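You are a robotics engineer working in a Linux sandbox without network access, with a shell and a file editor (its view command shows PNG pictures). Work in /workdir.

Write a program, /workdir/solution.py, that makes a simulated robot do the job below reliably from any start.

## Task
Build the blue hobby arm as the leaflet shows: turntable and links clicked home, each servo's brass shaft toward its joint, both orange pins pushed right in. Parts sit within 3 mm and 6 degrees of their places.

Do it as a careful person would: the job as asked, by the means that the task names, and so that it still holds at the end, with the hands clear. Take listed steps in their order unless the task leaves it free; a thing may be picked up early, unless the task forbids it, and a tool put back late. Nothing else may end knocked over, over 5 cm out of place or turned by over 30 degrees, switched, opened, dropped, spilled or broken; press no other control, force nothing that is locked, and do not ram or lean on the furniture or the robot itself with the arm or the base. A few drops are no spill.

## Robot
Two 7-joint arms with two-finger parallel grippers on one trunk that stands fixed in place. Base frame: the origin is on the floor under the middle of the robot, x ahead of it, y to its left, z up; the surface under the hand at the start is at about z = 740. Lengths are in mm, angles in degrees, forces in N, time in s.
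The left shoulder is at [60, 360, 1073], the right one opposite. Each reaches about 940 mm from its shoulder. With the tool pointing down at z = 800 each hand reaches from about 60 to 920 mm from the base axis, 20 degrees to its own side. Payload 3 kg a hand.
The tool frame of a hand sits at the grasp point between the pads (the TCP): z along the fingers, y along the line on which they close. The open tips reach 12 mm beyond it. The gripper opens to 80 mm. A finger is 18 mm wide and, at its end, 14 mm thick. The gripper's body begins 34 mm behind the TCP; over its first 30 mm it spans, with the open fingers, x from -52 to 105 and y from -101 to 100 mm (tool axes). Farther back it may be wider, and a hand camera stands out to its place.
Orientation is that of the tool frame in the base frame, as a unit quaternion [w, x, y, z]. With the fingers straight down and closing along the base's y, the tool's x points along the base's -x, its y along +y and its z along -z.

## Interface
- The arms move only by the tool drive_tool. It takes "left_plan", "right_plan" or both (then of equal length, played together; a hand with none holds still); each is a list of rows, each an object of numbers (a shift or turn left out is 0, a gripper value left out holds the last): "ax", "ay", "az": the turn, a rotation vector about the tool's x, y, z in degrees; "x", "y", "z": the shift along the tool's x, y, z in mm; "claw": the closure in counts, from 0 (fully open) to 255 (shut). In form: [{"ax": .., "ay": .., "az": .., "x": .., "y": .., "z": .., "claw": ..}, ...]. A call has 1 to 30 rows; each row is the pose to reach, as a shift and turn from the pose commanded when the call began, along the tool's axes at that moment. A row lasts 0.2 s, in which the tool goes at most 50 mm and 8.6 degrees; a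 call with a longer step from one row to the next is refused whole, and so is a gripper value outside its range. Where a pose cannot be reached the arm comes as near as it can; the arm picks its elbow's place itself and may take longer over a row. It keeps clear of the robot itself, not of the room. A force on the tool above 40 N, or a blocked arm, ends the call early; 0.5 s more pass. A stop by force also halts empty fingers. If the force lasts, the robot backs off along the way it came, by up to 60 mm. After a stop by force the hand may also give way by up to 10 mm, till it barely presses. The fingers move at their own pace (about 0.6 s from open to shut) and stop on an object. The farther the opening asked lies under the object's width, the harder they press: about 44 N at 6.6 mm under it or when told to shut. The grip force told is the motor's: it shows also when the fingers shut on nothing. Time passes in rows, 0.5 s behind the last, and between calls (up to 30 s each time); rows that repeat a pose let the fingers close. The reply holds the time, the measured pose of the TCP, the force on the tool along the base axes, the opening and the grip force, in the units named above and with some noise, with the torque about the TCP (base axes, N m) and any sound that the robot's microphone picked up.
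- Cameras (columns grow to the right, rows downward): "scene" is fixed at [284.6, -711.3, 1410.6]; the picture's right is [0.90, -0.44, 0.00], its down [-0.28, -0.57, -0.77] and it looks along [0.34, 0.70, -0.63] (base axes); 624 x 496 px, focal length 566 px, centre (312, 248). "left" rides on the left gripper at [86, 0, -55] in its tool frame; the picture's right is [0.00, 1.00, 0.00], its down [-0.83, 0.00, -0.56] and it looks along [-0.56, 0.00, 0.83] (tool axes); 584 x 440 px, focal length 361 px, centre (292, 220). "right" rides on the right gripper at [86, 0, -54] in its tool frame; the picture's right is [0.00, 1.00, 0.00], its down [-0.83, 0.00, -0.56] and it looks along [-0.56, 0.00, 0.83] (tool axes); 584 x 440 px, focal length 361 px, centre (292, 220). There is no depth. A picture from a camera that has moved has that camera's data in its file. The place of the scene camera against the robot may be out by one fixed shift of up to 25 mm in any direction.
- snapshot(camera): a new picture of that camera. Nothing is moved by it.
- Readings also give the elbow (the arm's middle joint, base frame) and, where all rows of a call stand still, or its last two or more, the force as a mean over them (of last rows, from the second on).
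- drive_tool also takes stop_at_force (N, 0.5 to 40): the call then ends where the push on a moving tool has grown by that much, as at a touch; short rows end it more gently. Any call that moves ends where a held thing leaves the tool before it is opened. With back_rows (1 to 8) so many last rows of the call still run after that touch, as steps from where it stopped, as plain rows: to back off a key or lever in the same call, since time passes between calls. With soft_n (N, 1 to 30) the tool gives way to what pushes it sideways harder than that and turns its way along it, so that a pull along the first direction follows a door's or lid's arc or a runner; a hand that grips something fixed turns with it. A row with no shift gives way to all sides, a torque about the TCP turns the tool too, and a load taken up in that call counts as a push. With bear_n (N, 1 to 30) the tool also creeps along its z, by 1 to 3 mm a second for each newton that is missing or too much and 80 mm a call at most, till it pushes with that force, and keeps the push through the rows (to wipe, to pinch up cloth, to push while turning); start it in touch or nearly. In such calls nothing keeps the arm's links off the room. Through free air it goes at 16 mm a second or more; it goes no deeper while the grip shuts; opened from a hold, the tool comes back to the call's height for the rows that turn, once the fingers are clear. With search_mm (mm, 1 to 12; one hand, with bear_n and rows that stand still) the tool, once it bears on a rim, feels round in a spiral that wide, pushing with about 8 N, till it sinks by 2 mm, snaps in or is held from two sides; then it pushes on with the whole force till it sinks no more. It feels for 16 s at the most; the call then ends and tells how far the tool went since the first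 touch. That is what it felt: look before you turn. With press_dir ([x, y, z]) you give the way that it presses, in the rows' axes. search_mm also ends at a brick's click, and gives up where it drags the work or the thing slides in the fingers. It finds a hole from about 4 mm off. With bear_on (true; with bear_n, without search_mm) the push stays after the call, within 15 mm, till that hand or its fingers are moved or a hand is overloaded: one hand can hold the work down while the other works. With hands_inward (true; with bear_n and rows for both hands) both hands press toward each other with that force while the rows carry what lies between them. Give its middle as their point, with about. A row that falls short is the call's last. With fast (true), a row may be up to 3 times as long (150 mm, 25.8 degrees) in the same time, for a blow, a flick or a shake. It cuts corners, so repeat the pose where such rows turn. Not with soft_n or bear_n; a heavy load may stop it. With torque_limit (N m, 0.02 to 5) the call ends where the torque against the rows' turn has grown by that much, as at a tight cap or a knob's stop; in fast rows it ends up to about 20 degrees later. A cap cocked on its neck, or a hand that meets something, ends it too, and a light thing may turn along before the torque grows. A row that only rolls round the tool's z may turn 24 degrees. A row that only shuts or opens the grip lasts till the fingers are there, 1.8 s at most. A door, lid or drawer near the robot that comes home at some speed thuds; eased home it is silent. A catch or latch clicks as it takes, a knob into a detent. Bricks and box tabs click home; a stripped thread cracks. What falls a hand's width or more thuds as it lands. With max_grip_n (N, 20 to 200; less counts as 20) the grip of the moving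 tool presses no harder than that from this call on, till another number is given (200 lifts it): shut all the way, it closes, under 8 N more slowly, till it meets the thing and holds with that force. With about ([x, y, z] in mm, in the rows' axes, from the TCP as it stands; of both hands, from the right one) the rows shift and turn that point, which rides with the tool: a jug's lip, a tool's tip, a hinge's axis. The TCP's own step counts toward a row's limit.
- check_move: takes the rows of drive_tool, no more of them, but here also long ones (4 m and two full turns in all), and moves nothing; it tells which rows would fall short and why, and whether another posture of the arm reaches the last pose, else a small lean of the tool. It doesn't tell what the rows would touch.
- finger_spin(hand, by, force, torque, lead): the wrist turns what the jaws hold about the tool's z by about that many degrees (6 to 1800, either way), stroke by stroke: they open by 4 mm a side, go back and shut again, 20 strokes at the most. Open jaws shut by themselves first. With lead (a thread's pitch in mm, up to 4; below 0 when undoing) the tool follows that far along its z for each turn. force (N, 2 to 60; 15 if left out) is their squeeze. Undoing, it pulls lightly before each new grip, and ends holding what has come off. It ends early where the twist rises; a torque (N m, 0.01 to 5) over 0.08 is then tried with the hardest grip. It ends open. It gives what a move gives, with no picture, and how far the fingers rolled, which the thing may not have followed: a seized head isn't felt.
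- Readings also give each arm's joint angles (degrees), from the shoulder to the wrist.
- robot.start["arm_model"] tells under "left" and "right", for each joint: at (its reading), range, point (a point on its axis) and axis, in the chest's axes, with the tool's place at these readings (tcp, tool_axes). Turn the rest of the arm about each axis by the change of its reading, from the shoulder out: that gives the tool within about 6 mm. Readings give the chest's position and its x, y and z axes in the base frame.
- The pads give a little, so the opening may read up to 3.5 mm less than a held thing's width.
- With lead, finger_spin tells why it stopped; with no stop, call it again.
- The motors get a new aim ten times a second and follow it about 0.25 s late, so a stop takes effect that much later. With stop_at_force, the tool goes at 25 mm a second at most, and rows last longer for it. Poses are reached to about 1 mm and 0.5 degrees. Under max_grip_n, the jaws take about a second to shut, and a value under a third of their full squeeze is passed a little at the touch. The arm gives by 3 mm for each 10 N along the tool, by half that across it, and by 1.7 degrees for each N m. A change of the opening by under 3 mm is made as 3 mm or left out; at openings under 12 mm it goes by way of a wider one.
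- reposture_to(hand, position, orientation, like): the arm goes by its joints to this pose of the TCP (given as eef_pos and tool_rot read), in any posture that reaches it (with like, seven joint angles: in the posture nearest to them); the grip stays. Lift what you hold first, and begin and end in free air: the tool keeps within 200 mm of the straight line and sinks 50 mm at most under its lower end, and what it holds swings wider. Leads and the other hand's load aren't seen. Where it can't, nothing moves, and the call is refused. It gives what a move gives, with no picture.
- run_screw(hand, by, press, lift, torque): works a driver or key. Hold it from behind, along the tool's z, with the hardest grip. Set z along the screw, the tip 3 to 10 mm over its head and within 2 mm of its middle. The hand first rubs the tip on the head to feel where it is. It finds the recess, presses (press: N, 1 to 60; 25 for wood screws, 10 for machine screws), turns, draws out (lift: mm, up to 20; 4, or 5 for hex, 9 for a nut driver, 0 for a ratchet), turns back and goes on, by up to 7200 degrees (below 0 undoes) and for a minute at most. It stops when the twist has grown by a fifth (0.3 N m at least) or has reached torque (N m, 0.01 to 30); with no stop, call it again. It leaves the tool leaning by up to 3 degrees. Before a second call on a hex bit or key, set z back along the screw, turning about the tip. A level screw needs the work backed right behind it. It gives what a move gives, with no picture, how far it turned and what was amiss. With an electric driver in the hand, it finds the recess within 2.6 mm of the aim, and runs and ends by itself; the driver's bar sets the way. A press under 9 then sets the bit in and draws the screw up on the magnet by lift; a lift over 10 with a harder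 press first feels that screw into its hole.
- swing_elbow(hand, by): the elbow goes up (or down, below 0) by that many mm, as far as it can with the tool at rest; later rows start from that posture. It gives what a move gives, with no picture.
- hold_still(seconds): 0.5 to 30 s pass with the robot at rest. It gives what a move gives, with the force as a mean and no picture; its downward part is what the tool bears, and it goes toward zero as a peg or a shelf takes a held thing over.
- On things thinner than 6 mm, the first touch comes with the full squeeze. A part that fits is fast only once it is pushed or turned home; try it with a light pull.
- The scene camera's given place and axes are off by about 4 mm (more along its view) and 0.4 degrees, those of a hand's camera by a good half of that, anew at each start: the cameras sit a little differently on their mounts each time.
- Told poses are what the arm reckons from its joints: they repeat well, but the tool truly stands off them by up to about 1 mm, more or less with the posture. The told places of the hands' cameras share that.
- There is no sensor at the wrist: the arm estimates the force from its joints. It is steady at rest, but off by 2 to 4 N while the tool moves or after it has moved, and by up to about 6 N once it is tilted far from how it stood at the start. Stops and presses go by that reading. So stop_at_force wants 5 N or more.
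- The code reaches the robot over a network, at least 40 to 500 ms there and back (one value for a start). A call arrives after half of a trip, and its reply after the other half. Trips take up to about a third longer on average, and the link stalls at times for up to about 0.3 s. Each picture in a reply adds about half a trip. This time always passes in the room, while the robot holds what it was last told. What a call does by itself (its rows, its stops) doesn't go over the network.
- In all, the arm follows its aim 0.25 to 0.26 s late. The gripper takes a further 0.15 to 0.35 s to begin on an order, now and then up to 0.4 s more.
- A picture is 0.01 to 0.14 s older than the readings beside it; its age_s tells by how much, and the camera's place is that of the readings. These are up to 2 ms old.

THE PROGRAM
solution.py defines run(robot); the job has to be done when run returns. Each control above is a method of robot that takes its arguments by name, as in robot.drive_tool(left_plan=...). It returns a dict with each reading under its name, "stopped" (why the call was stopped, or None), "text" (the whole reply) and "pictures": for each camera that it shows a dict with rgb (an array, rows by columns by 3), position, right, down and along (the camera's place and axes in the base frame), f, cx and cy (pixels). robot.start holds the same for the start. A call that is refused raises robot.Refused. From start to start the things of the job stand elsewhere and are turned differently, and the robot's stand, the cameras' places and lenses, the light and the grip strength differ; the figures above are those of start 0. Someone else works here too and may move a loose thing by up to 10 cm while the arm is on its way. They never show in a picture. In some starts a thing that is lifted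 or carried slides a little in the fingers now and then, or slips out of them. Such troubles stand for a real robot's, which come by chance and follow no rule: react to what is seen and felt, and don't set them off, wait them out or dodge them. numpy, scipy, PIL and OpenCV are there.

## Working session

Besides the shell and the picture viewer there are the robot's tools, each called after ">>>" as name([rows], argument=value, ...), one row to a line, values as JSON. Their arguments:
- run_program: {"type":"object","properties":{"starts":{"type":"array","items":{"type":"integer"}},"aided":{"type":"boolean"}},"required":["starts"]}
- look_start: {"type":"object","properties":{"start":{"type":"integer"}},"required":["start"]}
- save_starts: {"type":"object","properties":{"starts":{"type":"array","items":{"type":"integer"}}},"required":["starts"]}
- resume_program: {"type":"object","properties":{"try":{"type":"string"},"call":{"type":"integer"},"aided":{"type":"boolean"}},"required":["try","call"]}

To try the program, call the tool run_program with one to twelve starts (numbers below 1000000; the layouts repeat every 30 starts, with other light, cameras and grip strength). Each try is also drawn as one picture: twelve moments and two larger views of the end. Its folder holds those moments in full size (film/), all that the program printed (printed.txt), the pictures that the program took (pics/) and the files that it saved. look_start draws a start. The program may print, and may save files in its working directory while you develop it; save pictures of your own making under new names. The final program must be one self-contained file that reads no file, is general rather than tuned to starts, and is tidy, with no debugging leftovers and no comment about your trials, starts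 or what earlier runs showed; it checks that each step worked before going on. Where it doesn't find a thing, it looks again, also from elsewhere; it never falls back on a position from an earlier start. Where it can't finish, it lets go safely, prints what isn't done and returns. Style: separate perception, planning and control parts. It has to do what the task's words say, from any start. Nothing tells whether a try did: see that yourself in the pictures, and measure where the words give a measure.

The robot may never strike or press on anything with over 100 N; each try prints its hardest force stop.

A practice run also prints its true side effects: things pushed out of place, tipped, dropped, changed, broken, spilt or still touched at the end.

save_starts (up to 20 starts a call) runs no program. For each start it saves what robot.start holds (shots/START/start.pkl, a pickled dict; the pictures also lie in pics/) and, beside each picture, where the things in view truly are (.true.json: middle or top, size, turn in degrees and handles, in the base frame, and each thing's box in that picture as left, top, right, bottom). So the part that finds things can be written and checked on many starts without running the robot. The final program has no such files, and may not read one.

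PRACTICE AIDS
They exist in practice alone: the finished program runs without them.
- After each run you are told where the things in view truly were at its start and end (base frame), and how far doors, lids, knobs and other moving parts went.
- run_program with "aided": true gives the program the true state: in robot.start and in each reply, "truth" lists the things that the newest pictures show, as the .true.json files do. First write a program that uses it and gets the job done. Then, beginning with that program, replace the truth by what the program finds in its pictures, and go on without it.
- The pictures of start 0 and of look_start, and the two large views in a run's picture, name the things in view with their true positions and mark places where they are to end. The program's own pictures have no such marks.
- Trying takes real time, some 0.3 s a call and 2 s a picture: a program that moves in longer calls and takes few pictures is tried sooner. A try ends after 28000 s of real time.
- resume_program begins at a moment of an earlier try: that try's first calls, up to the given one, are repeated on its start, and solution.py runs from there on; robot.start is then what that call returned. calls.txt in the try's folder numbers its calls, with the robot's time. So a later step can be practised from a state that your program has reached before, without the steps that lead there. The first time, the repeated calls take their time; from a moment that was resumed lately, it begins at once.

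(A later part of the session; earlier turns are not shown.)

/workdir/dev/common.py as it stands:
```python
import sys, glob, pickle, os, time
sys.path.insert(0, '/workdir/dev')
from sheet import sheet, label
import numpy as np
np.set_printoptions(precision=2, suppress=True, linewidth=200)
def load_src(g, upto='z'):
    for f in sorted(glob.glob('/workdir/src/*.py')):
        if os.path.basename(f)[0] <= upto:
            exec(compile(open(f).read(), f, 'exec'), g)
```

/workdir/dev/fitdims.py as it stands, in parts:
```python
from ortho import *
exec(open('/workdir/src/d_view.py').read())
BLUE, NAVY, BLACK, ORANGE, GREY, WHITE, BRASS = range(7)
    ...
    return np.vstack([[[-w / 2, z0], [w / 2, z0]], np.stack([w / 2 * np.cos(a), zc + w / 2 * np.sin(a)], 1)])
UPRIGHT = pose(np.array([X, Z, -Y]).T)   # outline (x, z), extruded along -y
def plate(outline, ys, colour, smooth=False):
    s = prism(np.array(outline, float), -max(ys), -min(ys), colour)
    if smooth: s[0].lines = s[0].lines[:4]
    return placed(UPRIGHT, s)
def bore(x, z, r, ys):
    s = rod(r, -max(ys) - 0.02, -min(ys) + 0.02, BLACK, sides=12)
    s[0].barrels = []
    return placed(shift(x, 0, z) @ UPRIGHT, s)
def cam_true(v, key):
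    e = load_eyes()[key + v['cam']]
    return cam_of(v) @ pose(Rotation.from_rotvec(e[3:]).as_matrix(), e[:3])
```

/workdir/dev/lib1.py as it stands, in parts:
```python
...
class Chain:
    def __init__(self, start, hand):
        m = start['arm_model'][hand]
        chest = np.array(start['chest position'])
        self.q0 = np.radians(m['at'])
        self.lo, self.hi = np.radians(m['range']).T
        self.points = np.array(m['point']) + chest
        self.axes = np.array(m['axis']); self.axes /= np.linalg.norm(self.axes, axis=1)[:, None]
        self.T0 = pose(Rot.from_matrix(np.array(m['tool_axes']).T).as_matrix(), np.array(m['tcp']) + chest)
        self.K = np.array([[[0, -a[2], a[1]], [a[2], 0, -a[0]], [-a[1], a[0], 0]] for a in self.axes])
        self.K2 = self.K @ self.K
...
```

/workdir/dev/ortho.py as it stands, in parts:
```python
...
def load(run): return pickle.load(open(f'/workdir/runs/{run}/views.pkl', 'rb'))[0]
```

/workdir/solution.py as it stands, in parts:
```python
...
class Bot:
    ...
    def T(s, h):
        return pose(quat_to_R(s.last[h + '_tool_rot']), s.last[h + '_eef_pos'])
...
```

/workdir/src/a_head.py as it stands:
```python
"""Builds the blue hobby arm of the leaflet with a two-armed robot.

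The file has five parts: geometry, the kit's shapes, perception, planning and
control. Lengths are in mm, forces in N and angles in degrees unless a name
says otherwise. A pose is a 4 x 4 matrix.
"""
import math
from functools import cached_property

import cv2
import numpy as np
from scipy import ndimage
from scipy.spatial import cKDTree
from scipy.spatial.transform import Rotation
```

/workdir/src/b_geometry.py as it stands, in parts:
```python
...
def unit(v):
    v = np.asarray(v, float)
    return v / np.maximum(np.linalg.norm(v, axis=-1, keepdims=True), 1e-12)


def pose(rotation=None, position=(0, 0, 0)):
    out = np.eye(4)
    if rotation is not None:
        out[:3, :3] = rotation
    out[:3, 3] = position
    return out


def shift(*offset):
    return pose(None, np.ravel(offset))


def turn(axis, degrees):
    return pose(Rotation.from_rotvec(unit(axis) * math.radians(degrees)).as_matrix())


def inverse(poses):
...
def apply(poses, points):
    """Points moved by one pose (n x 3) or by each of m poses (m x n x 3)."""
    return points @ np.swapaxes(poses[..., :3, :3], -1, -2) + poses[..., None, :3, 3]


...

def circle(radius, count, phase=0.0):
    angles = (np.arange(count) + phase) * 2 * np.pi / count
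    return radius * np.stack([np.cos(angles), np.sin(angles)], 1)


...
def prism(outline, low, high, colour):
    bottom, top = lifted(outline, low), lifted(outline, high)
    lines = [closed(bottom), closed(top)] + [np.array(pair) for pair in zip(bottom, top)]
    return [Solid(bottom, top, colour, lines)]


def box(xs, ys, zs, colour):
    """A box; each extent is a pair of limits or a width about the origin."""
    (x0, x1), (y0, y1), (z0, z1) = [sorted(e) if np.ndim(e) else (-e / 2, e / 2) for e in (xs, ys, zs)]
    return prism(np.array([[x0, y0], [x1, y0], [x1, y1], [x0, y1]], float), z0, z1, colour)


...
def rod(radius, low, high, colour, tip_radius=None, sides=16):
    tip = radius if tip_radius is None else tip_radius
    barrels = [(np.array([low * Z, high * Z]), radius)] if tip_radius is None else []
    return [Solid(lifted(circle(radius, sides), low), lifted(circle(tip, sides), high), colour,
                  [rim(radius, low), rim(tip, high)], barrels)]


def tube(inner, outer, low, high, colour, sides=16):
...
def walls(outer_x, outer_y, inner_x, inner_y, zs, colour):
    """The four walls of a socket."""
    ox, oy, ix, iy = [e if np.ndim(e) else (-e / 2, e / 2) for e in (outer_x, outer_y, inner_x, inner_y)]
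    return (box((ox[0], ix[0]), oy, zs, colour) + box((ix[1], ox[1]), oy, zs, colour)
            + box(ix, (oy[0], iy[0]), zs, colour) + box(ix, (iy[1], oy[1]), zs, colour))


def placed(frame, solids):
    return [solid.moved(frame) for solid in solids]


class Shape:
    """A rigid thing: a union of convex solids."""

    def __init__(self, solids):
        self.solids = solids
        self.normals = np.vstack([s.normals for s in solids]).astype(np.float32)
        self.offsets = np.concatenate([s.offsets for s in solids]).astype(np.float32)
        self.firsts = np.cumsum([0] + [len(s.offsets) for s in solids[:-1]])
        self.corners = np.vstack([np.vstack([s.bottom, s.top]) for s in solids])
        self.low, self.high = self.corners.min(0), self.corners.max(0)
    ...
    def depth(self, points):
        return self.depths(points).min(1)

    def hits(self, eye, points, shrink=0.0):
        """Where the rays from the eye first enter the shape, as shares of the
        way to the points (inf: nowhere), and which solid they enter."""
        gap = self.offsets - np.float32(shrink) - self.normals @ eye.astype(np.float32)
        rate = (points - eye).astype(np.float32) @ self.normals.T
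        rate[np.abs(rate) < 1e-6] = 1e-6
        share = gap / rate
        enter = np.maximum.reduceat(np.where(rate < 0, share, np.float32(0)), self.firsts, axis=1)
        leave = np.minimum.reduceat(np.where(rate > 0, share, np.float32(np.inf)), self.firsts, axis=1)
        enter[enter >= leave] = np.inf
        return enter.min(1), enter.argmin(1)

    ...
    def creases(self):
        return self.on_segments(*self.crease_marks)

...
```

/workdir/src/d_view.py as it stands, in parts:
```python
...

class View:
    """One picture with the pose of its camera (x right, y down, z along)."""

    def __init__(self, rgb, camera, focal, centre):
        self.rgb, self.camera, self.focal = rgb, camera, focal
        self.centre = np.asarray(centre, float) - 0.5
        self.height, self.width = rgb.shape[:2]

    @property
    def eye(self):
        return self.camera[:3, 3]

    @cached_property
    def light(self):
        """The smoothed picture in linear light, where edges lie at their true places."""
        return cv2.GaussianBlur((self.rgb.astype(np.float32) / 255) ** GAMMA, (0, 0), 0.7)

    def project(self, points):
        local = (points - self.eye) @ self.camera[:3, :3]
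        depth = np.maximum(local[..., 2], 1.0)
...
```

>>> run_program(starts=[25], aided=true)

```text
start 25: the program ran to its end; ended at 77 s after 25 calls; force stops 0; side effects: none; picture: runs/009_start25/film.png
truly, at the start (base frame, mm): base motor middle [447.0, -136.0, 755.0], turned 140.0 degrees; ring bearing middle [483.0, 111.0, 745.0], turned 131.0 degrees; large servo middle [716.0, 46.0, 760.0], turned -57.0 degrees; small servo middle [510.0, 37.0, 752.0], turned -64.0 degrees; gripper palm middle [614.0, -132.0, 756.0], turned 140.0 degrees; gripper finger middle [493.0, -335.0, 749.0], turned -70.0 degrees; gripper finger middle [487.0, -22.0, 749.0], turned 63.0 degrees; joint pin middle [535.0, -113.0, 748.0], turned -103.0 degrees; joint pin middle [535.0, -192.0, 748.0], turned -93.0 degrees; turntable middle [646.0, 182.0, 766.0], turned -61.0 degrees; upper arm link middle [757.0, -50.0, 812.0], turned -87.0 degrees; forearm link middle [749.0, -182.0, 764.0], turned -87.0 degrees; finger stand middle [565.0, -255.0, 747.0], turned -90.0 degrees; target cup middle [545.0, -410.0, 762.0], turned 90.0 degrees; target cup middle [655.0, -410.0, 762.0], turned 90.0 degrees; screw pack middle [555.0, 445.0, 748.0], turned -98.0 degrees
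truly, at the end (base frame, mm): base motor middle [447.0, -136.0, 755.0], turned 140.0 degrees; ring bearing middle [483.0, 111.0, 745.0], turned 131.0 degrees; large servo middle [716.0, 46.0, 760.0], turned -57.0 degrees; small servo middle [510.0, 37.0, 752.0], turned -64.0 degrees; gripper palm middle [614.0, -132.0, 756.0], turned 140.0 degrees; gripper finger middle [493.0, -335.0, 749.0], turned -70.0 degrees; gripper finger middle [487.0, -22.0, 749.0], turned 63.0 degrees; joint pin middle [535.0, -113.0, 748.0], turned -103.0 degrees; joint pin middle [535.0, -192.0, 748.0], turned -93.0 degrees; turntable middle [646.0, 182.0, 766.0], turned -61.0 degrees; upper arm link middle [757.0, -50.0, 812.0], turned -87.0 degrees; forearm link middle [749.0, -182.0, 764.0], turned -87.0 degrees; finger stand middle [565.0, -255.0, 747.0], turned -90.0 degrees; target cup middle [545.0, -410.0, 762.0], turned 90.0 degrees; white spares box right front ear middle [519.0, 553.0, 741.0], turned to -0.0 degrees (shut 90.0, open 0.0); white spares box inner wall middle [461.0, 660.0, 741.0], turned to -0.0 degrees (shut 90.0, open 0.0)
truly, parts that move: white spares box right front ear turns from 90 (shut) to 0 (open) degrees: -0 at the start, -0 to -0 on the way, -0 at the end; white spares box inner wall turns from 90 (shut) to 0 (open) degrees: -0 at the start, -0 to -0 on the way, -0 at the end
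.6, -18.6, 137.0, -10.0, 74.4, -20.1]
left_elbow: [-46.9, 374.0, 1381.0]
right_eef_pos: [410.3, -344.5, 1131.2]
right_tool_rot: [0.261, -0.336, 0.9, 0.098]
right_ft_force: [-0.4, 2.3, -0.7]
right_ft_torque: [-0.28, 0.1, -0.1]
right_grip_width: 80.2
right_grasp_force: 0.0
right_joint angles: [-6.4, -52.2, 0.0, 161.3, 30.2, 51.7, -62.3]
right_elbow: [-138.1, -337.9, 1332.0]
chest position: [-0.1, -0.2, 1073.1]
chest axes: [[1.0, -0.0001, 0.0], [0.0001, 1.0, 0.0], [0.0, 0.0, 1.0]]
   drift [ 0.  0. -0.  0. -0.  0.  0.] [-0.1  0.1 -0.2] [-0.4  1.9 -0.3]
dev 19 sink 0 dq 65.0 len 184.0 t 2.6 real 0.5 qerr [ 0. -0. -0. -0.  0.  0. -0.] perr [-0.2 -0.2 -0.1]
   drift [-0.  0.  0. -0.  0.  0.  0.] [ 0.5  0.2 -0. ] [-1.6  0.9 -0.7]
dev 51 sink 39 dq 121.0 len 278.0 t 3.7 real 0.7 qerr [ 0. -0. -0. -0. -0.  0.  0.] perr [ 0.1 -0.1 -0.1]
   drift [ 0.  0. -0.  0.  0.  0. -0.] [ 0.1  0.1 -0.1] [-0.1  1.8  1. ]
dev 242 sink 0 dq 186.0 len 663.0 t 5.2 real 0.9 qerr [-0.  1. -0.  0.  1. -1. -1.] perr [-0.2  0.1 -0.2]
   drift [ 0.  0.  0.  0.  0. -0. -0.] [ 0.2 -0.   0.3] [-0.4  2.   1.1]
dev 2 sink 0 dq 12.0 len 78.0 t 2.0 real 0.3 qerr [-1.  2. -0.  0.  2. -2. -1.] perr [ 0.9  1.  -0. ]
   drift [-0.  0.  0.  0.  0. -0. -0.] [ 0.   0.1 -0. ] [ 0.4  1.1 -0.1]
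dev 20 sink 8 dq 96.0 len 137.0 t 3.1 real 0.6 qerr [ 0.  0. -0. -0. -0.  0.  0.] perr [ 0.4  0.4 -0.1]
   drift [-0.  0.  0.  0. -0. -0. -0.] [-0.1 -0.1 -0.6] [-1.3  0.4 -0.6]
dev 306 sink 0 dq 161.0 len 749.0 t 5.5 real 1.1 qerr [-0. -0.  0.  0.  0. -0.  0.] perr [-0.4 -0.  -0.1]
   drift [ 0.  0. -0.  0. -0. -0. -0.] [-0.2 -0.2 -0.1] [-0.3  1.3  1.6]
dev 27 sink 0 dq 76.0 len 245.0 t 2.6 real 0.5 qerr [-2. -0.  2.  0. -0. -0. -0.] perr [ 0.3 -0.1  0.2]
   drift [ 0.  0.  0.  0.  0. -0.  0.] [-0.2  0.1  0.1] [ 1.3  0.1 -0.3]
dev 252 sink 0 dq 75.0 len 590.0 t 3.5 real 0.6 qerr [ 0.  1.  1.  0. -1. -1.  1.] perr [-0.  -0.1 -0.5]
   drift [ 0.  0.  0. -0. -0.  0.  0.] [-0.   0.1 -0.2] [ 1.2 -0.1  0.6]
dev 177 sink 0 dq 84.0 len 456.0 t 3.2 real 0.6 qerr [-0.  0.  0. -0. -0.  0. -0.] perr [ 0.4 -0.2  0.2]
   drift [ 0. -0. -0.  0. -0. -0.  0.] [-0.   0.1  0.3] [0.  2.2 0.9]
dev 76 sink 0 dq 100.0 len 339.0 t 3.7 real 0.6 qerr [-0. -0.  0.  0. -0. -0.  0.] perr [ 0.5 -0.3  0.2]
   drift [ 0. -0.  0.  1.  0. -0. -0.] [ 0.  -0.3 -0.1] [-1.8  0.   0. ]
dev 30 sink 0 dq 72.0 len 176.0 t 2.9 real 0.5 qerr [-5. -0.  4. -0.  0.  0. -0.] perr [ 0.3  0.1 -0.3]
   drift [0. 0. 0. 0. 0. 0. 0.] [ 0.2 -0.1  0.1] [-1.4 -0.2  0.7]
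```

```bash
cd /workdir && python3 - <<'E'
s=open('src/b_geometry.py').read()
s=s.replace('''class Shape:
    """A rigid thing''','''UPRIGHT = pose(np.array([X, Z, -Y]).T)


def plate(outline, ys, colour):
    """A plate between two values of y, from its outline in x and z."""
    return placed(UPRIGHT, prism(np.array(outline, float), -max(ys), -min(ys), colour))


def cheek(width, low, centre, ys, colour, hole_colour):
    """An upright plate with a round top and a pin hole in its middle."""
    arc = circle(width / 2, 24)[:13] + (0, centre)
    body = plate(np.vstack([[(-width / 2, low), (width / 2, low)], arc]), ys, colour)
    hole = placed(shift(0, 0, centre) @ UPRIGHT, rod(4.4, -max(ys) - 0.02, -min(ys) + 0.02, hole_colour, sides=8))
    body[0].lines, hole[0].barrels = body[0].lines[:4], []
    return body + hole


class Shape:
    """A rigid thing''')
s=s.replace('''    def hits(self, eye''','''    def gap(self, points, limit):
        """Like depth, but no more than the limit, which makes it much faster."""
        out = np.full(points.shape[:-1], limit, np.float32)
        near = ((points > self.low - limit) & (points < self.high + limit)).all(-1)
        close = points[near]
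        if len(close):
            batches = np.array_split(close, len(close) // 20000 + 1)
            out[near] = np.minimum(np.concatenate([self.depth(batch) for batch in batches]), limit)
        return out

    def hits(self, eye''')
s=s.replace('''def circle(''','''def spread(points, count):
    """Indices of so many of the points, as far apart as can be."""
    chosen, distance = [0], np.full(len(points), np.inf)
    while len(chosen) < min(count, len(points)):
        distance = np.minimum(distance, np.linalg.norm(points - points[chosen[-1]], axis=1))
        chosen.append(int(distance.argmax()))
    return np.array(chosen)


def circle(''',1)
open('src/b_geometry.py','w').write(s)
s=open('src/a_head.py').read()
s=s.replace('import cKDTree','import ConvexHull, cKDTree').replace('import cached_property','import cached_property, lru_cache')
open('src/a_head.py','w').write(s)
E
cat > src/c_kit.py <<'E'


# =============================================================== THE KIT
# In a part's own frame z is up, x is the way that the finished arm points and
# y runs along the pins. A pin's own z runs from its head to its tip.

TABLE = 740.0
WOOD, BLUE, NAVY, BLACK, ORANGE, GREY, WHITE, BRASS, METAL, OTHER = range(10)


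class Kind:
    """A sort of thing. A site is a place for the pads: (middle, closing axis, width, cost)."""

    def __init__(self, name, solids, sites=(), turns=1, upright=False):
        self.name, self.shape, self.sites, self.upright = name, Shape(solids), sites, upright
        self.symmetries = np.array([turn(Z, 360 * i / turns) for i in range(turns)])

    @cached_property
    def skin(self):
        return self.shape.skin(max(2.5, self.shape.radius / 25))

    @cached_property
    def mass_centre(self):
        inner = np.random.default_rng(0).uniform(self.shape.low, self.shape.high, (20000, 3))
        return inner[self.shape.depth(inner) < 0].mean(0)

    @cached_property
    def rests(self):
        """The poses in which it can lie on a level top at z = 0, as it is used first."""
        corners, centre = self.shape.corners, self.mass_centre
        faces = np.unique(ConvexHull(corners).equations.round(3), axis=0)
        ups = [Z]
        for face in faces[np.argsort(-(faces[:, :3] @ centre + faces[:, 3]))]:
            foot = centre - face[:3] * (face[:3] @ centre + face[3])
            stable = (faces[:, :3] @ foot + faces[:, 3]).max() < 0.02
            alike = (self.symmetries[:, :3, :3] @ -face[:3] @ np.array(ups).T).max()
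            if stable and alike < math.cos(math.radians(6)) and not self.upright:
                ups.append(-face[:3])
        turned = [pose(Rotation.align_vectors([Z], [up])[0].as_matrix()) for up in ups]
        return np.array([shift(0, 0, -apply(rest, corners)[:, 2].min()) @ rest for rest in turned])


def base_solids():
    solids = rod(45.9, 0, 4.2, BLUE, sides=32) + tube(14.6, 17.4, 4, 10.9, BLUE)
    post = box((23.05, 33.3), 11.8, (4, 19.9), BLUE) + box((29.7, 33.3), 11.8, (19.9, 23.8), BLUE)
    for angle in (45, 135, 225, 315):
        solids += placed(turn(Z, angle), post)
    for x in (-39, 39):
        solids += placed(shift(x, 0, 0), rod(3.8, 4, 6.8, METAL, sides=8))
    return solids


def clevis(floor):
    """Two cheeks with the socket for a link's tenon between them."""
    solids = []
    for side in (-1, 1):
        solids += cheek(31.7, floor, floor + 30, (side * 7.47, side * 12.88), BLUE, OTHER)
        solids += box((side * 10.47, side * 15.85), 14.94, (floor, floor + 17.85), BLUE)
    return solids


def tenon():
    body, hole = cheek(19.85, 0.6, 30, (-6.9, 6.9), BLUE, OTHER)
    return [body, hole]


def slotted(length, slot, width):
    """A beam along z with a slot through it."""
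    solids = box(width, 13.8, (0, slot[0]), BLUE)
    for side in (-1, 1):
        solids += box((side * 2.28, side * width / 2), 13.8, slot, BLUE)
    return solids + (box(width, 13.8, (slot[1], length), BLUE) if length > slot[1] else [])


def turntable_solids():
    return (rod(41.8, 0.2, 5.8, BLUE, sides=32) + placed(shift(0, -15.82, 0), clevis(5.9))
            + walls(26.8, (-3, 38.25), 21.05, (0.38, 35.4), (5.8, 14.75), BLUE))


def upper_arm_solids():
    head = (box(31.7, 25.76, (79.05, 88), BLUE) + clevis(88) + box(18.6, (12.88, 42.8), (95.1, 98), BLUE)
            + walls(18.6, (12.88, 42.8), 13.05, (16.03, 39.98), (98, 106.85), BLUE))
    beam = placed(shift(3.1, 0, 40) @ turn(Y, 27.85), slotted(50, (11.9, 50), 16.65))
    return tenon() + beam + placed(shift(28, 0, 0), head)


def forearm_solids():
    beam = placed(shift(5, 0, 31.05) @ turn(Y, 90), slotted(65.1, (12.9, 57), 15.75))
    wrist = (box(18.35, 16.55, (21.2, 25), BLUE) + walls(18.35, 16.55, 12.9, 10.9, (25, 39), BLUE)
             + box((9.17, 25.45), 16.55, (21.2, 32.95), BLUE))
    return tenon() + beam + placed(shift(79.27, 0, 0), wrist)


def finger_socket(floor, colour):
    return (walls(15.4, 15.4, 9.93, 9.93, (floor, floor + 10), colour)
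            + box((7.7, 16.9), 13.7, (floor, floor + 10), colour))


def palm_solids():
    solids = (box(12, 10, (1.5, 14.4), BLUE) + box((-7.9, 10.7), 17.9, (14.4, 18.9), BLUE)
              + box((10.7, 26.45), 23.5, (11.8, 18.9), BLUE) + box((10.65, 35.45), 59.75, (8.1, 11.8), BLUE)
              + box((-6.85, 15.8), 11.3, (18.9, 36.3), NAVY) + box((-4, 13), 9.3, (35.5, 36.35), WHITE))
    for y in (-22, 22):
        solids += placed(shift(18.55, y, 0), finger_socket(11.8, BLUE))
    return solids


def finger_solids():
    return (box(9, 9, (1.5, 10.1), BLUE) + box((-6.7, 16.75), 12.6, (10.1, 25.3), BLUE)
            + box((16.75, 47.7), 3.7, (10.1, 25.3), BLUE))


def servo_solids(size, label, shaft, colour):
    """A servo with its label on top and its brass shaft toward -y."""
    (width, length, height), (level, radius, out) = size, shaft
    boss = rod(2 * radius, length / 2, length / 2 + 1.2, colour, sides=8)
    return (box(width, length, (0, height), colour) + box(*label, (height - 1, height + 0.05), WHITE)
            + placed(shift(0, 0, level) @ UPRIGHT, boss + rod(radius, length / 2 + 1.2, out, BRASS, sides=8)))


def pin_solids():
    return (prism(circle(7.97 / math.cos(math.pi / 8), 8, 0.5), -16, 0, ORANGE)
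            + rod(3.95, 0, 23.2, ORANGE, sides=8) + rod(3.95, 23.2, 25, ORANGE, tip_radius=2.5, sides=8))


def link_stand_solids():
    solids = box(320, 56, (0, 5), GREY) + box((42, 56), 14, (5, 26), GREY) + box((134, 147), 17, (5, 13), GREY)
    for x, top in ((-132.5, 23), (-30, 21)):
        solids += placed(shift(x, 0, 0), walls(27, 21, 21, 15, (5, top), GREY))
    return solids + placed(shift(122, 0, 0), walls(18.6, 16.8, 13, 11, (5, 15), GREY))


def finger_stand_solids():
    return box(62, 84, (0, 5), GREY) + [solid for y in (-24, 24)
                                        for solid in placed(shift(-15, y, 0), finger_socket(5, GREY))]


BASE = Kind("base", base_solids(), turns=2, upright=True)
LINK_STAND = Kind("link stand", link_stand_solids(), upright=True)
FINGER_STAND = Kind("finger stand", finger_stand_solids(), upright=True)
MOTOR = Kind("base motor",
             rod(13.95, 0, 17.9, METAL) + rod(4.3, 17.9, 19.9, METAL, sides=8) + rod(2.45, 19.9, 29, BRASS, sides=8),
             [((0, 0, 18), Y, 28, 0), ((0, 0, 13), Y, 28, 1)], turns=24)
RING = Kind("ring bearing",
            tube(22, 24, 0, 9.9, METAL) + tube(24, 26.9, 0, 9.9, BLACK) + tube(26.9, 28.85, 0, 9.9, METAL),
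            [((0, 0, 11.5), Y, 58, 0)], turns=24)
TURNTABLE = Kind("turntable", turntable_solids(),
                 [((0, -15.8, 36), Y, 26, 0), ((0, -15.8, 42), Y, 26, 0.3), ((0, -15.8, 20), X, 32, 1)])
LARGE_SERVO = Kind("large servo", servo_solids((19.5, 33.5, 39.7), (14.1, (-10, 13.9)), (29.8, 2.8, 19), BLACK),
                   [((0, 2, 29), X, 20, 0), ((0, 0, 34), X, 20, 0.5), ((0, 0, 22), X, 20, 0.5)])
SMALL_SERVO = Kind("small servo", servo_solids((11.65, 22.75, 23.4), (8.5, (-6.1, 10.1)), (17.5, 1.75, 13.9), NAVY),
                   [((0, 1, 20.5), X, 12, 0), ((0, 0, 14), X, 12, 1)])
UPPER_ARM = Kind("upper arm", upper_arm_solids(),
                 [((x, 0, z), Y, 14, 0) for x, z in ((10, 53), (13.5, 60), (17, 66))]
                 + [((28, 0, z), Y, 26, 0.5) for z in (85, 120)] + [((28, 0, 95), X, 32, 1), ((0, 0, 16), Y, 14, 1),
                                                                   ((0, 0, 16), X, 20, 1)])
FOREARM = Kind("forearm", forearm_solids(),
               [((x, 0, 32), Y, 14, x / 40) for x in (27, 40, 55)] + [((79, 0, 31), Y, 16.6, 2.5)]
               + [((x, 0, 31), Z, 16, x / 40) for x in (28, 42, 58)] + [((96, 0, 27), Z, 12, 3),
                                                                       ((0, 0, 14), X, 20, 1), ((0, 0, 22), Y, 14, 1)])
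PALM = Kind("gripper palm", palm_solids(),
            [((2, 0, 33), Y, 11.6, 0), ((4.5, 0, 32), X, 23, 0.5), ((22, 0, 19), Y, 60, 1.5)])
FINGER = Kind("gripper finger", finger_solids(),
              [((3, 0, 21), Y, 13, 0), ((0, 0, 21), Y, 13, 0.3), ((38, 0, 18), Y, 4, 3),
               ((30, 0, 17.7), Z, 15.5, 2), ((41, 0, 17.7), Z, 15.5, 2.5), ((8, 0, 17.7), Z, 15.5, 2)])
PIN = Kind("joint pin", pin_solids(), [((0, 0, -10), Y, 16, 0), ((-4, 0, -10), Y, 16, 0.2), ((-6, 0, -9), Y, 16, 0.5)],
           turns=8)
E
cat > dev/t5.py <<'E'
from common import *
t=time.time()
load_src(globals(),'c')
print('load',time.time()-t)
for k in (BASE,LINK_STAND,FINGER_STAND,MOTOR,RING,TURNTABLE,LARGE_SERVO,SMALL_SERVO,UPPER_ARM,FOREARM,PALM,FINGER,PIN):
    t=time.time()
    print(k.name,len(k.shape.normals),len(k.skin[0]),len(k.shape.creases[0]),k.mass_centre,len(k.rests),[tuple(r[2,:3].round(2).tolist()) for r in k.rests],round(time.time()-t,2))
E
python3 dev/t5.py
```

```text
load 0.36962175369262695
base 198 3228 1222 [0.1  0.05 4.64] 1 [(0.0, 0.0, 1.0)] 0.13
link stand 90 1234 2088 [-0.25  0.15  4.07] 1 [(0.0, 0.0, 1.0)] 0.08
finger stand 66 2310 880 [-1.53  0.25  3.75] 1 [(0.0, 0.0, 1.0)] 0.04
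base motor 38 461 172 [-0.01  0.03  9.28] 5 [(0.0, 0.0, 1.0), (0.56, -0.83, 0.0), (0.19, -0.98, 0.0), (0.39, -0.58, -0.71), (0.0, 0.0, -1.0)] 0.01
ring bearing 288 1920 851 [ 0.06 -0.24  4.83] 4 [(0.0, 0.0, 1.0), (0.0, 0.0, -1.0), (-0.19, 0.98, 0.0), (-0.56, 0.83, 0.0)] 0.16
turntable 124 3369 1234 [ 0.05 -4.03 10.94] 20 [(0.0, 0.0, 1.0), (-0.6, -0.47, -0.64), (-0.8, 0.0, -0.59), (0.6, -0.47, -0.64), (0.8, 0.0, -0.59), (-0.69, -0.37, -0.63), (-0.76, -0.23, -0.61), (0.69, -0.37, -0.63), (0.76, -0.23, -0.61), (0.0, -0.67, -0.74), (-0.31, -0.59, -0.75), (0.31, -0.59, -0.75), (-0.09, 0.96, -0.27), (0.09, 0.96, -0.27), (-0.28, 0.93, -0.26), (0.28, 0.93, -0.26), (-0.46, 0.85, -0.25), (0.46, 0.85, -0.25), (-0.61, 0.74, -0.27), (0.61, 0.74, -0.27)] 0.06
large servo 32 960 363 [ 0.08 -0.02 19.76] 8 [(0.0, 0.0, 1.0), (-1.0, 0.0, 0.0), (1.0, 0.0, 0.0), (0.0, -1.0, 0.0), (0.0, 1.0, 0.08), (-0.31, 0.95, 0.0), (0.31, 0.95, 0.0), (0.0, 0.0, -1.0)] 0.02
small servo 32 378 230 [ 0.04 -0.04 11.67] 9 [(0.0, 0.0, 1.0), (-1.0, 0.0, 0.0), (1.0, 0.0, 0.0), (0.0, -1.0, 0.0), (0.0, 0.0, -1.0), (0.0, 0.99, 0.16), (-0.22, 0.97, 0.09), (0.22, 0.97, 0.09), (0.0, 0.85, -0.52)] 0.02
upper arm 147 2189 1318 [19.91  2.22 75.95] 6 [(0.0, 0.0, 1.0), (0.0, 1.0, 0.08), (0.97, 0.0, -0.24), (-0.92, 0.0, 0.4), (0.0, -0.93, 0.35), (-0.31, -0.6, -0.74)] 0.08
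forearm 87 1839 848 [37.12  0.05 25.73] 8 [(0.0, 0.0, 1.0), (0.02, -1.0, 0.0), (0.02, 1.0, 0.0), (-0.01, 0.0, -1.0), (-0.21, 0.0, 0.98), (1.0, 0.0, 0.0), (0.99, 0.0, -0.13), (-1.0, 0.0, 0.0)] 0.05
gripper palm 96 1448 1069 [15.59  0.52 16.54] 16 [(0.0, 0.0, 1.0), (-0.22, 0.0, 0.98), (-0.59, 0.0, -0.8), (0.0, -0.52, -0.86), (-1.0, 0.0, 0.0), (0.0, 0.52, -0.86), (0.74, -0.67, -0.03), (0.74, -0.65, -0.17), (0.76, -0.58, 0.29), (1.0, 0.0, 0.0), (0.99, 0.0, 0.15), (0.75, 0.66, 0.0), (0.76, 0.58, 0.29), (0.74, 0.65, -0.17), (0.0, -1.0, -0.02), (0.0, 1.0, -0.02)] 0.07
gripper finger 18 481 332 [11.54  0.03 16.4 ] 7 [(0.0, 0.0, 1.0), (0.0, -1.0, 0.0), (0.0, 1.0, 0.0), (0.0, 0.0, -1.0), (-0.19, 0.0, 0.98), (1.0, 0.0, 0.0), (-1.0, 0.0, 0.0)] 0.01
joint pin 30 288 199 [ 0.    0.03 -3.16] 3 [(0.0, 0.0, 1.0), (0.0, -1.0, 0.0), (0.0, 0.0, -1.0)] 0.01
```

```bash
cd /workdir && python3 - <<'E'
s=open('src/c_kit.py').read()
s=s.replace('''        ups = [Z]
        for face in faces[np.argsort(-(faces[:, :3] @ centre + faces[:, 3]))]:
            foot = centre - face[:3] * (face[:3] @ centre + face[3])
            stable = (faces[:, :3] @ foot + faces[:, 3]).max() < 0.02
            alike = (self.symmetries[:, :3, :3] @ -face[:3] @ np.array(ups).T).max()
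            if stable and alike < math.cos(math.radians(6)) and not self.upright:
                ups.append(-face[:3])
''','''        ups, apart = [Z], [6]
        for face in faces[np.argsort(-(faces[:, :3] @ centre + faces[:, 3]))]:
            foot = centre - face[:3] * (face[:3] @ centre + face[3])
            stable = (faces[:, :3] @ foot + faces[:, 3]).max() < 0.02
            alike = self.symmetries[:, :3, :3] @ -face[:3] @ np.array(ups).T > np.cos(np.radians(apart))
            if stable and not alike.any() and not self.upright:
                ups.append(-face[:3])
                apart.append(22)
''')
s=s.replace("=============================================================== THE KIT","================================================= THE KIT AND THE HANDS")
s+='''
PAD_MIDDLE = 2.6


def jaw_solids(opening):
    knee = np.array([(8, -6), (10, -34), (26, -34), (26, -22), (14.5, -4)]) + (opening / 2, 0)
    jaw = (box(17.6, (opening / 2, opening / 2 + 14), (-6.5, 11.7), OTHER)
           + placed(turn(Z, 90), plate(knee, (-10.5, 10.5), OTHER)))
    return jaw + placed(turn(Z, 180), jaw)


def body_solids():
    """The gripper's body with its box, its camera and the wrist behind it."""
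    return (plate([(-32, -95), (32, -95), (21, -34), (-21, -34)], (-102, 102), OTHER)
            + box(70, 204, (-155, -95), OTHER) + rod(48, -262, -100, OTHER, sides=8)
            + box((-52, -20), 36, (-82, -44), OTHER) + box((20, 80), 14, (-98, -70), OTHER)
            + plate([(74, -65), (86, -85), (114, -69), (101, -46)], (-15, 15), OTHER))


@lru_cache(None)
def jaw_shape(opening):
    return Shape(jaw_solids(opening))


@lru_cache(None)
def hand_shape(opening):
    return Shape(jaw_solids(opening) + body_solids())


@lru_cache(None)
def hand_points(opening):
    """Points on a hand, and the room that each of them needs."""
    jaws, body = jaw_shape(opening), Shape(body_solids())
    tips = np.vstack([jaws.corners, jaws.skin(4.5)[0]])
    front, back = np.vstack([body.corners, body.creases[0][::5], body.skin(9)[0]]), body.skin(22)[0]
    front, back = front[front[:, 2] > -62], np.vstack([body.corners, body.creases[0][::12], back])
    back = back[back[:, 2] <= -62]
    room = np.concatenate([np.full(len(part), need) for part, need in ((tips, 1.2), (front, 4), (back, 8))])
    return np.vstack([tips, front, back]).astype(np.float32), room
'''
open('src/c_kit.py','w').write(s)
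E
cat > src/g_arm.py <<'E'


# ============================================================== PLANNING

HANDS = ("left", "right")
SIDE = {"left": 1, "right": -1}
DOWNWARD = np.diag([-1.0, 1.0, -1.0])


def other(hand):
    return "left" if hand == "right" else "right"


class Arm:
    """The kinematics of one arm. Joint angles are in radians."""

    BALL_RADII = np.array([95, 85, 75, 75, 75, 70, 65, 65, 65, 62, 55, 55, 52], float)

    def __init__(self, start, hand):
        model, chest = start["arm_model"][hand], np.array(start["chest position"])
        self.home = np.radians(model["at"])
        self.low, self.high = np.radians(model["range"]).T
        self.high[5] = min(self.high[5], math.radians(140))
        self.points, self.axes = np.array(model["point"]) + chest, unit(model["axis"])
        self.tool = pose(Rotation.from_matrix(np.array(model["tool_axes"]).T).as_matrix(), model["tcp"] + chest)
        self.skews = np.cross(np.eye(3), self.axes[:, None])
        self.samples, self.sample_tools = self.sample_postures()
        self.index = cKDTree(self.features(self.sample_tools))

    def forward(self, joints):
        """The tool's poses, and a point and the axis of every joint."""
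        turns = np.atleast_2d(joints) - self.home
        count = len(turns)
        spin, place = np.broadcast_to(np.eye(3), (count, 3, 3)), np.zeros((count, 3))
        points, axes = np.empty((count, 7, 3)), np.empty((count, 7, 3))
        for i, skew in enumerate(self.skews):
            points[:, i], axes[:, i] = spin @ self.points[i] + place, spin @ self.axes[i]
            angle = turns[:, i, None, None]
            spin = spin @ (np.eye(3) + np.sin(angle) * skew + (1 - np.cos(angle)) * (skew @ skew))
            place = points[:, i] - spin @ self.points[i]
        moves = np.tile(np.eye(4), (count, 1, 1))
        moves[:, :3, :3], moves[:, :3, 3] = spin, place
        return moves @ self.tool, points, axes

    def balls(self, joints):
        """The centres of balls that cover the links up to the wrist."""
        tools, points, axes = self.forward(joints)
        shoulder, upper, elbow, wrist = points[:, 0], points[:, 2], points[:, 3], points[:, 5]
        centres = [shoulder - 170 * Z, shoulder]
        centres += [shoulder + share * (upper - shoulder) for share in (0.4, 0.8)]
        centres += [elbow + share * (wrist - elbow) for share in (0, 0.2, 0.4, 0.6, 0.8, 1)]
        centres += [wrist + side * axes[:, 5] for side in (-65, 65)]
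        return np.stack(centres + [(wrist + tools[:, :3, 3] - 207 * tools[:, :3, 2]) / 2], 1)

    def sample_postures(self):
        """Postures with the elbow up and the hand over the table, as seeds for solve."""
        reach = np.radians([[-95, -60, -75, 30, -150, -25, 0], [95, 85, 75, 165, 150, 130, 0]])
        joints = np.random.default_rng(0).uniform(*reach, (60000, 7))
        tools = self.forward(joints)[0]
        inside = ((tools[:, :3, 3] > (200, -700, TABLE - 40)) & (tools[:, :3, 3] < (1000, 700, TABLE + 520))).all(1)
        keep = inside & (tools[:, 2, 2] < 0.6)
        return joints[keep], tools[keep]

    @staticmethod
    def features(tools):
        return np.hstack([tools[:, :3, 3] / 250, tools[:, :3, 2]])

    def strain(self, joints):
        """How awkward postures are: near a limit, stretched out or with the elbow swung out."""
        share = (2 * joints - self.low - self.high) / (self.high - self.low)
        stretch = np.maximum(math.radians(60) - joints[..., 3], 0)
        return 1.5 * (share ** 8).sum(-1) + 0.3 * joints[..., 2] ** 2 + 0.08 * joints[..., 4] ** 2 + 3 * stretch ** 2

    def solve(self, goals, seeds, ease=True, margin=6):
        """Joint angles that reach the goals, and whether they do."""
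        joints = np.broadcast_to(seeds, (len(goals), 7)).copy()
        low, high = self.low + math.radians(margin), self.high - math.radians(margin)
        for rounds_left in range(26 if ease else 12, -1, -1):
            tools, points, axes = self.forward(joints)
            spin = Rotation.from_matrix(goals[:, :3, :3] @ np.swapaxes(tools[:, :3, :3], 1, 2)).as_rotvec()
            error = np.hstack([(goals[:, :3, 3] - tools[:, :3, 3]) / 300, spin])
            size = np.linalg.norm(error, axis=1)
            if not rounds_left:
                return joints, size < 0.003
            error *= np.minimum(1, 0.5 / (size + 1e-9))[:, None]
            rates = np.concatenate([np.cross(axes, tools[:, None, :3, 3] - points) / 300, axes], 2)
            pull = np.zeros_like(joints)
            if ease and rounds_left > 5:
                pull = -0.5 * ((2 * joints - low - high) / (high - low)) ** 7 - joints * (0, 0, 0.12, 0, 0.03, 0, 0)
            jacobian = np.swapaxes(rates, 1, 2)
            wanted = error[..., None] - jacobian @ pull[..., None]
            step = pull + (rates @ np.linalg.solve(jacobian @ rates + 3e-4 * np.eye(6), wanted))[..., 0]
            joints = np.clip(joints + step, low, high)

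    def postures(self, goals, near, count=3):
        """Several tries at each goal: joint angles (goals x tries x 7) and costs (inf: not reached)."""
        nearest = self.index.query(self.features(goals), count)[1]
        seeds, tools = self.samples[nearest], self.sample_tools[nearest]
        across = np.swapaxes(tools[..., :3, :2], -1, -2) @ goals[:, None, :3, :1]
        roll = np.arctan2(across[..., 1, 0], across[..., 0, 0]) * np.sign(self.axes[6] @ self.tool[:3, 2])
        middle = (self.low[6] + self.high[6]) / 2
        seeds[..., 6] = (roll - middle + np.pi) % (2 * np.pi) + middle - np.pi
        seeds = np.concatenate([seeds, np.tile(near, (len(goals), 1, 1))], 1)
        joints, reached = self.solve(np.repeat(goals, count + 1, 0), seeds.reshape(-1, 7))
        cost = np.where(reached, self.strain(joints) + 0.04 * np.abs(joints - near).sum(1), np.inf)
        return joints.reshape(len(goals), -1, 7), cost.reshape(len(goals), -1)


class Space:
    """All that a hand has to keep clear of: the table, shaped things, clutter and balls."""

    def __init__(self, bodies, clutter, balls=()):
        self.bodies, self.clutter, self.balls = bodies, clutter, balls

    def gaps(self, frames, points, limit):
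        """How far the points, carried by each of the frames, are from anything."""
        middle = (points.min(0) + points.max(0)) / 2
        reach = np.linalg.norm(points - middle, axis=1).max() + limit
        centres = apply(frames, middle[None])[:, 0]
        placed_points = apply(frames.astype(np.float32), points)
        gaps = np.minimum(np.minimum(placed_points[..., 2] - TABLE, self.clutter.gap(placed_points)), limit)
        for shape, where in self.bodies:
            local = apply(inverse(where), centres)
            near = np.linalg.norm(local - np.clip(local, shape.low, shape.high), axis=1) < reach
            if near.any():
                local = apply((inverse(where) @ frames[near]).astype(np.float32), points)
                gaps[near] = np.minimum(gaps[near], shape.gap(local, limit))
        for centre, radius in self.balls:
            near = np.linalg.norm(centres - centre, axis=1) < reach + radius
            gaps[near] = np.minimum(gaps[near], np.linalg.norm(placed_points[near] - centre, axis=2) - radius)
        return gaps

    def hand_room(self, tools, opening, enough=8):
        """The spare room round a hand at each pose; below 0 it touches something."""
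        points, needs = hand_points(round(opening))
        batches = np.array_split(tools, len(tools) // 150 + 1)
        return np.concatenate([(self.gaps(batch, points, enough + 8) - needs).min(1) for batch in batches])

    def part_room(self, poses, kind, enough=8):
        points = np.vstack([kind.skin[0][::3], kind.shape.creases[0][::3]]).astype(np.float32)
        return self.gaps(poses, points, enough).min(1)

    def arm_room(self, arm, joints):
        centres = arm.balls(joints)[:, 4:].reshape(-1, 3).astype(np.float32)
        gaps = self.gaps(np.eye(4)[None], centres, 110)[0].reshape(-1, len(Arm.BALL_RADII) - 4)
        return (gaps - Arm.BALL_RADII[4:]).min(1) - 10


class Mover:
    """Plans the moves of one arm, with its opening and its load, through a space."""

    def __init__(self, arm, space, joints, opening, load=None):
        self.arm, self.space, self.joints, self.opening, self.load = arm, space, joints, opening, load

    def room(self, tools, enough=14):
        room = self.space.hand_room(tools, self.opening, enough)
        if self.load:
            room = np.minimum(room, self.space.part_room(tools @ self.load.pose, self.load.kind, enough))
        return room

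    def postures(self, goals):
        """The best posture at each goal that keeps the arm clear, and its cost."""
        joints, costs = self.arm.postures(goals, self.joints)
        reached = np.isfinite(costs)
        if reached.any():
            costs[reached] += np.where(self.space.arm_room(self.arm, joints[reached]) < 0, np.inf, 0)
        best = np.arange(len(goals)), costs.argmin(1)
        return joints[best], costs[best]

    def is_free(self, start, end):
        """Whether the joints can turn straight from one posture to another. Close to its
        ends, the way needs no more room than they have."""
        length = np.abs(end - start) @ (700, 700, 550, 550, 330, 300, 130)
        shares = np.linspace(0, 1, int(length / 22) + 3)
        joints = start + (end - start) * shares[:, None]
        room = np.minimum(self.room(self.arm.forward(joints)[0]), self.space.arm_room(self.arm, joints) + 10)
        allowed = np.minimum(room[0] + 0.05 * length * shares, room[-1] + 0.05 * length * (1 - shares)) - 0.5
        return bool((room >= np.minimum(allowed, 12)).all())

    def by_ways(self, joints):
        """Postures near one with the hand raised or drawn back."""
        tool = self.arm.forward(joints)[0][0]
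        back = unit(self.arm.points[0] - tool[:3, 3]) * (1, 1, 0)
        offsets = [70 * Z, 150 * Z, 240 * Z + 60 * back, 100 * Z + 140 * back, 40 * Z - 80 * tool[:3, 2],
                   280 * Z + 200 * back]
        goals = np.array([shift(offset) @ tool for offset in offsets])
        found, reached = self.arm.solve(goals, joints, margin=2)
        return [*found[reached], np.concatenate([self.arm.home[:4], joints[4:]]),
                np.concatenate([self.arm.home[:6], joints[6:]])]

    def path(self, goal):
        """Postures that lead to the goal through free air, or None."""
        if self.is_free(self.joints, goal):
            return [goal]
        vias = np.array(self.by_ways(self.joints) + self.by_ways(goal) + [self.arm.home])
        clear = (self.room(self.arm.forward(vias)[0]) > 12) & (self.space.arm_room(self.arm, vias) > 2)
        nodes = np.vstack([self.joints, goal, vias[clear]])
        lengths = np.abs(nodes[:, None] - nodes) @ (2, 2, 1, 1.5, 0.5, 0.5, 0.3) + 0.5
        lengths[0, 1] = lengths[1, 0] = np.inf
        checked = set()
        while True:
            before = dijkstra(lengths, indices=0, return_predecessors=True)[1]
            if before[1] < 0:
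                return None
            route = [1]
            while route[0]:
                route.insert(0, before[route[0]])
            for a, b in zip(route, route[1:]):
                if (a, b) not in checked and not self.is_free(nodes[a], nodes[b]):
                    lengths[a, b] = lengths[b, a] = np.inf
                    break
                checked.add((a, b))
            else:
                return list(nodes[route[1:]])

    def stages(self, start, end):
        """The way between two postures, cut so that the tool goes nearly straight in each stage."""
        track = self.arm.forward(np.linspace(start, end, 17))[0][:, :3, 3]
        aside = np.linalg.norm(track - np.linspace(track[0], track[-1], 17), axis=1).max()
        if aside < 110 and track[:, 2].min() > min(track[0, 2], track[-1, 2]) - 30:
            return [end]
        middle = (start + end) / 2
        return self.stages(start, middle) + self.stages(middle, end)
E
sed -i 's/^from scipy.spatial import/from scipy.sparse.csgraph import dijkstra\nfrom scipy.spatial import/' src/a_head.py
cat > dev/t5.py <<'E'
from common import *
load_src(globals())
s=pickle.load(open('/workdir/shots/25/start.pkl','rb'))
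print({k:v for k,v in s['pictures']['right'].items() if k!='rgb'})
print([len(x) for x in hand_points(40)])
for h in HANDS:
    t=time.time(); arm=Arm(s,h); print(len(arm.samples), time.time()-t)
    rng=np.random.default_rng(1)
    goals=np.array([shift(rng.uniform(400,800),rng.uniform(-300,300),rng.uniform(760,950))@turn(Z,rng.uniform(-180,180))@turn(Y,rng.uniform(0,90))@turn(Z,rng.uniform(-180,180))@pose(DOWNWARD) for i in range(500)])
    for c in (2,3,10):
        t=time.time(); q,cost=arm.postures(goals,arm.home,c); print(c,np.isfinite(cost.min(1)).mean(), np.median(cost.min(1)), time.time()-t)
E
python3 dev/t5.py
```

```text
{'position': array([ 451.3, -253.3, 1084.6]), 'right': array([-0.,  1., -0.]), 'down': array([0.83, 0.  , 0.56]), 'along': array([ 0.56,  0.  , -0.83]), 'f': 361.0, 'cx': 292.0, 'cy': 220.0, 'age_s': 0.023}
[1343, 1343]
13474 0.2331693172454834
2 0.718 0.7050264508016191 0.23270368576049805
3 0.72 0.7002336902955767 0.3058772087097168
10 0.722 0.6824784184830691 0.6992621421813965
13468 0.18993854522705078
2 0.734 0.6178776194458385 0.2218639850616455
3 0.74 0.603550742480526 0.2824432849884033
10 0.746 0.6002124745422776 0.7842602729797363
```

```bash
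cd /workdir && sed -i 's/def postures(self, goals, near, count=3)/def postures(self, goals, near, count=2)/' src/g_arm.py && python3 - <<'E'
s=open('src/d_view.py').read()
s=s.replace('''class View:
    """One picture with the pose of its camera (x right, y down, z along)."""

    def __init__(self, rgb, camera, focal, centre):
        self.rgb, self.camera, self.focal = rgb, camera, focal
        self.centre = np.asarray(centre, float) - 0.5
        self.height, self.width = rgb.shape[:2]

    @property
    def eye(self):
        return self.camera[:3, 3]
''','''def told_camera(picture):
    """The pose of a picture's camera: x right, y down, z along."""
    axes = np.array([picture["right"], picture["down"], picture["along"]]).T
    return pose(Rotation.from_matrix(axes).as_matrix(), picture["position"])


class Rig:
    """What is known of one hand: how its camera sits, and how far its arm's readings are off."""

    def __init__(self, told_mount):
        self.told_mount, self.mount, self.offset = told_mount, told_mount.copy(), np.zeros(3)

    def true_tool(self, told):
        return shift(-self.offset) @ told


class View:
    """One picture of a hand's camera."""

    def __init__(self, picture, rig, opening):
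        self.rgb, self.focal, self.rig, self.opening = picture["rgb"], picture["f"], rig, opening
        self.centre = np.array([picture["cx"], picture["cy"]]) - 0.5
        self.height, self.width = self.rgb.shape[:2]
        self.told_tool = told_camera(picture) @ inverse(rig.told_mount)
        self.settle()

    def settle(self):
        """Takes over the rig's latest calibration."""
        self.tool = self.rig.true_tool(self.told_tool)
        self.camera = self.tool @ self.rig.mount

    @property
    def eye(self):
        return self.camera[:3, 3]
''')
open('src/d_view.py','w').write(s)
E
cat > dev/collect.py <<'E'

import pickle
def look_pose(mount, eye, heading, dip):
    a, e = math.radians(heading), math.radians(dip)
    along = np.array([math.cos(a) * math.cos(e), math.sin(a) * math.cos(e), -math.sin(e)])
    right = np.array([-math.sin(a), math.cos(a), 0])
    return pose(np.array([right, np.cross(along, right), along]).T, eye) @ inverse(mount)
class NoClutter:
    def gap(self, p): return np.full(p.shape[:-1], 999, np.float32)
SURVEY = {"right": [(380, -60, 0, 64), (380, -330, 0, 64), (500, -520, 90, 58), (740, -430, 100, 58), (770, -260, 180, 66), (560, -130, -90, 66)],
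          "left": [(380, 180, 0, 64), (500, 360, -90, 58), (740, 260, -100, 58), (780, -70, -90, 62), (770, 40, 180, 66), (560, -40, 90, 66)]}
def run(robot):
    st = robot.start; last = [st]
    arms = {h: Arm(st, h) for h in HANDS}
    def tool(h):
        w, x, y, z = last[0][h + '_tool_rot']
        return pose(Rotation.from_quat([x, y, z, w]).as_matrix(), last[0][h + '_eef_pos'])
    mounts = {h: inverse(tool(h)) @ told_camera(st['pictures'][h]) for h in HANDS}
    truth = {t['name']: t for t in st['truth']}
    c = np.array(truth['finger stand']['centre']) + [55, 270, 5]
    bodies = [(Shape(box((c[0] + 190, 1200), 2000, (740, 1005), OTHER)), np.eye(4)), (Shape(box((0, 1200), 2000, (740, 875), OTHER)), np.eye(4))]
    def go(h, T):
        q = np.radians(last[0][h + '_joint angles']); o = other(h)
        qo = np.radians(last[0][o + '_joint angles'])
        sp = Space(bodies + [(hand_shape(80), tool(o))], NoClutter(), list(zip(arms[o].balls(qo)[0], Arm.BALL_RADII)))
        m = Mover(arms[h], sp, q, 80)
        g, cost = m.postures(T[None])
        if not np.isfinite(cost[0]) or m.room(T[None])[0] < 5: return False
        path = m.path(g[0])
        if path is None: return False
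        for b in path:
            for s in m.stages(q, b):
                P = arms[h].forward(s)[0][0]; x, y, z, w = Rotation.from_matrix(P[:3, :3]).as_quat().tolist()
                last[0] = robot.reposture_to(hand=h, position=P[:3, 3].tolist(), orientation=[w, x, y, z], like=np.degrees(s).tolist())
                if last[0]['stopped']: print(last[0]['stopped'])
            q = b
        return True
    out = []; seen = list(st['truth'])
    def snap(h, name):
        r = robot.snapshot(camera=h); out.append((name, h, r['pictures'][h])); seen.extend(r.get('truth') or [])
    park = {h: pose(DOWNWARD, (330, 580 * SIDE[h], 1130)) for h in HANDS}
    go('left', park['left'])
    for h in ('right', 'left'):
        for x, y, az, el in SURVEY[h]:
            if go(h, look_pose(mounts[h], (x, y, 1110), az, el)): snap(h, 'survey')
            else: print('skip', h, x, y)
        for az, el, d in [(0, 56, 260), (60, 50, 280), (140, 65, 240), (-70, 56, 260)]:
            az *= -SIDE[h]; a, e = math.radians(az), math.radians(el)
            if go(h, look_pose(mounts[h], c - d * np.array([math.cos(a) * math.cos(e), math.sin(a) * math.cos(e), -math.sin(e)]), az, el)): snap(h, 'cal')
            else: print('skip cal', h, az)
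        go(h, park[h])
    pickle.dump(dict(mounts=mounts, views=out, truth=seen, start=st), open('survey.pkl', 'wb'))
E
cat src/a_head.py src/b_geometry.py src/c_kit.py src/d_view.py src/g_arm.py dev/collect.py > solution.py
```

```text
(no output)
```

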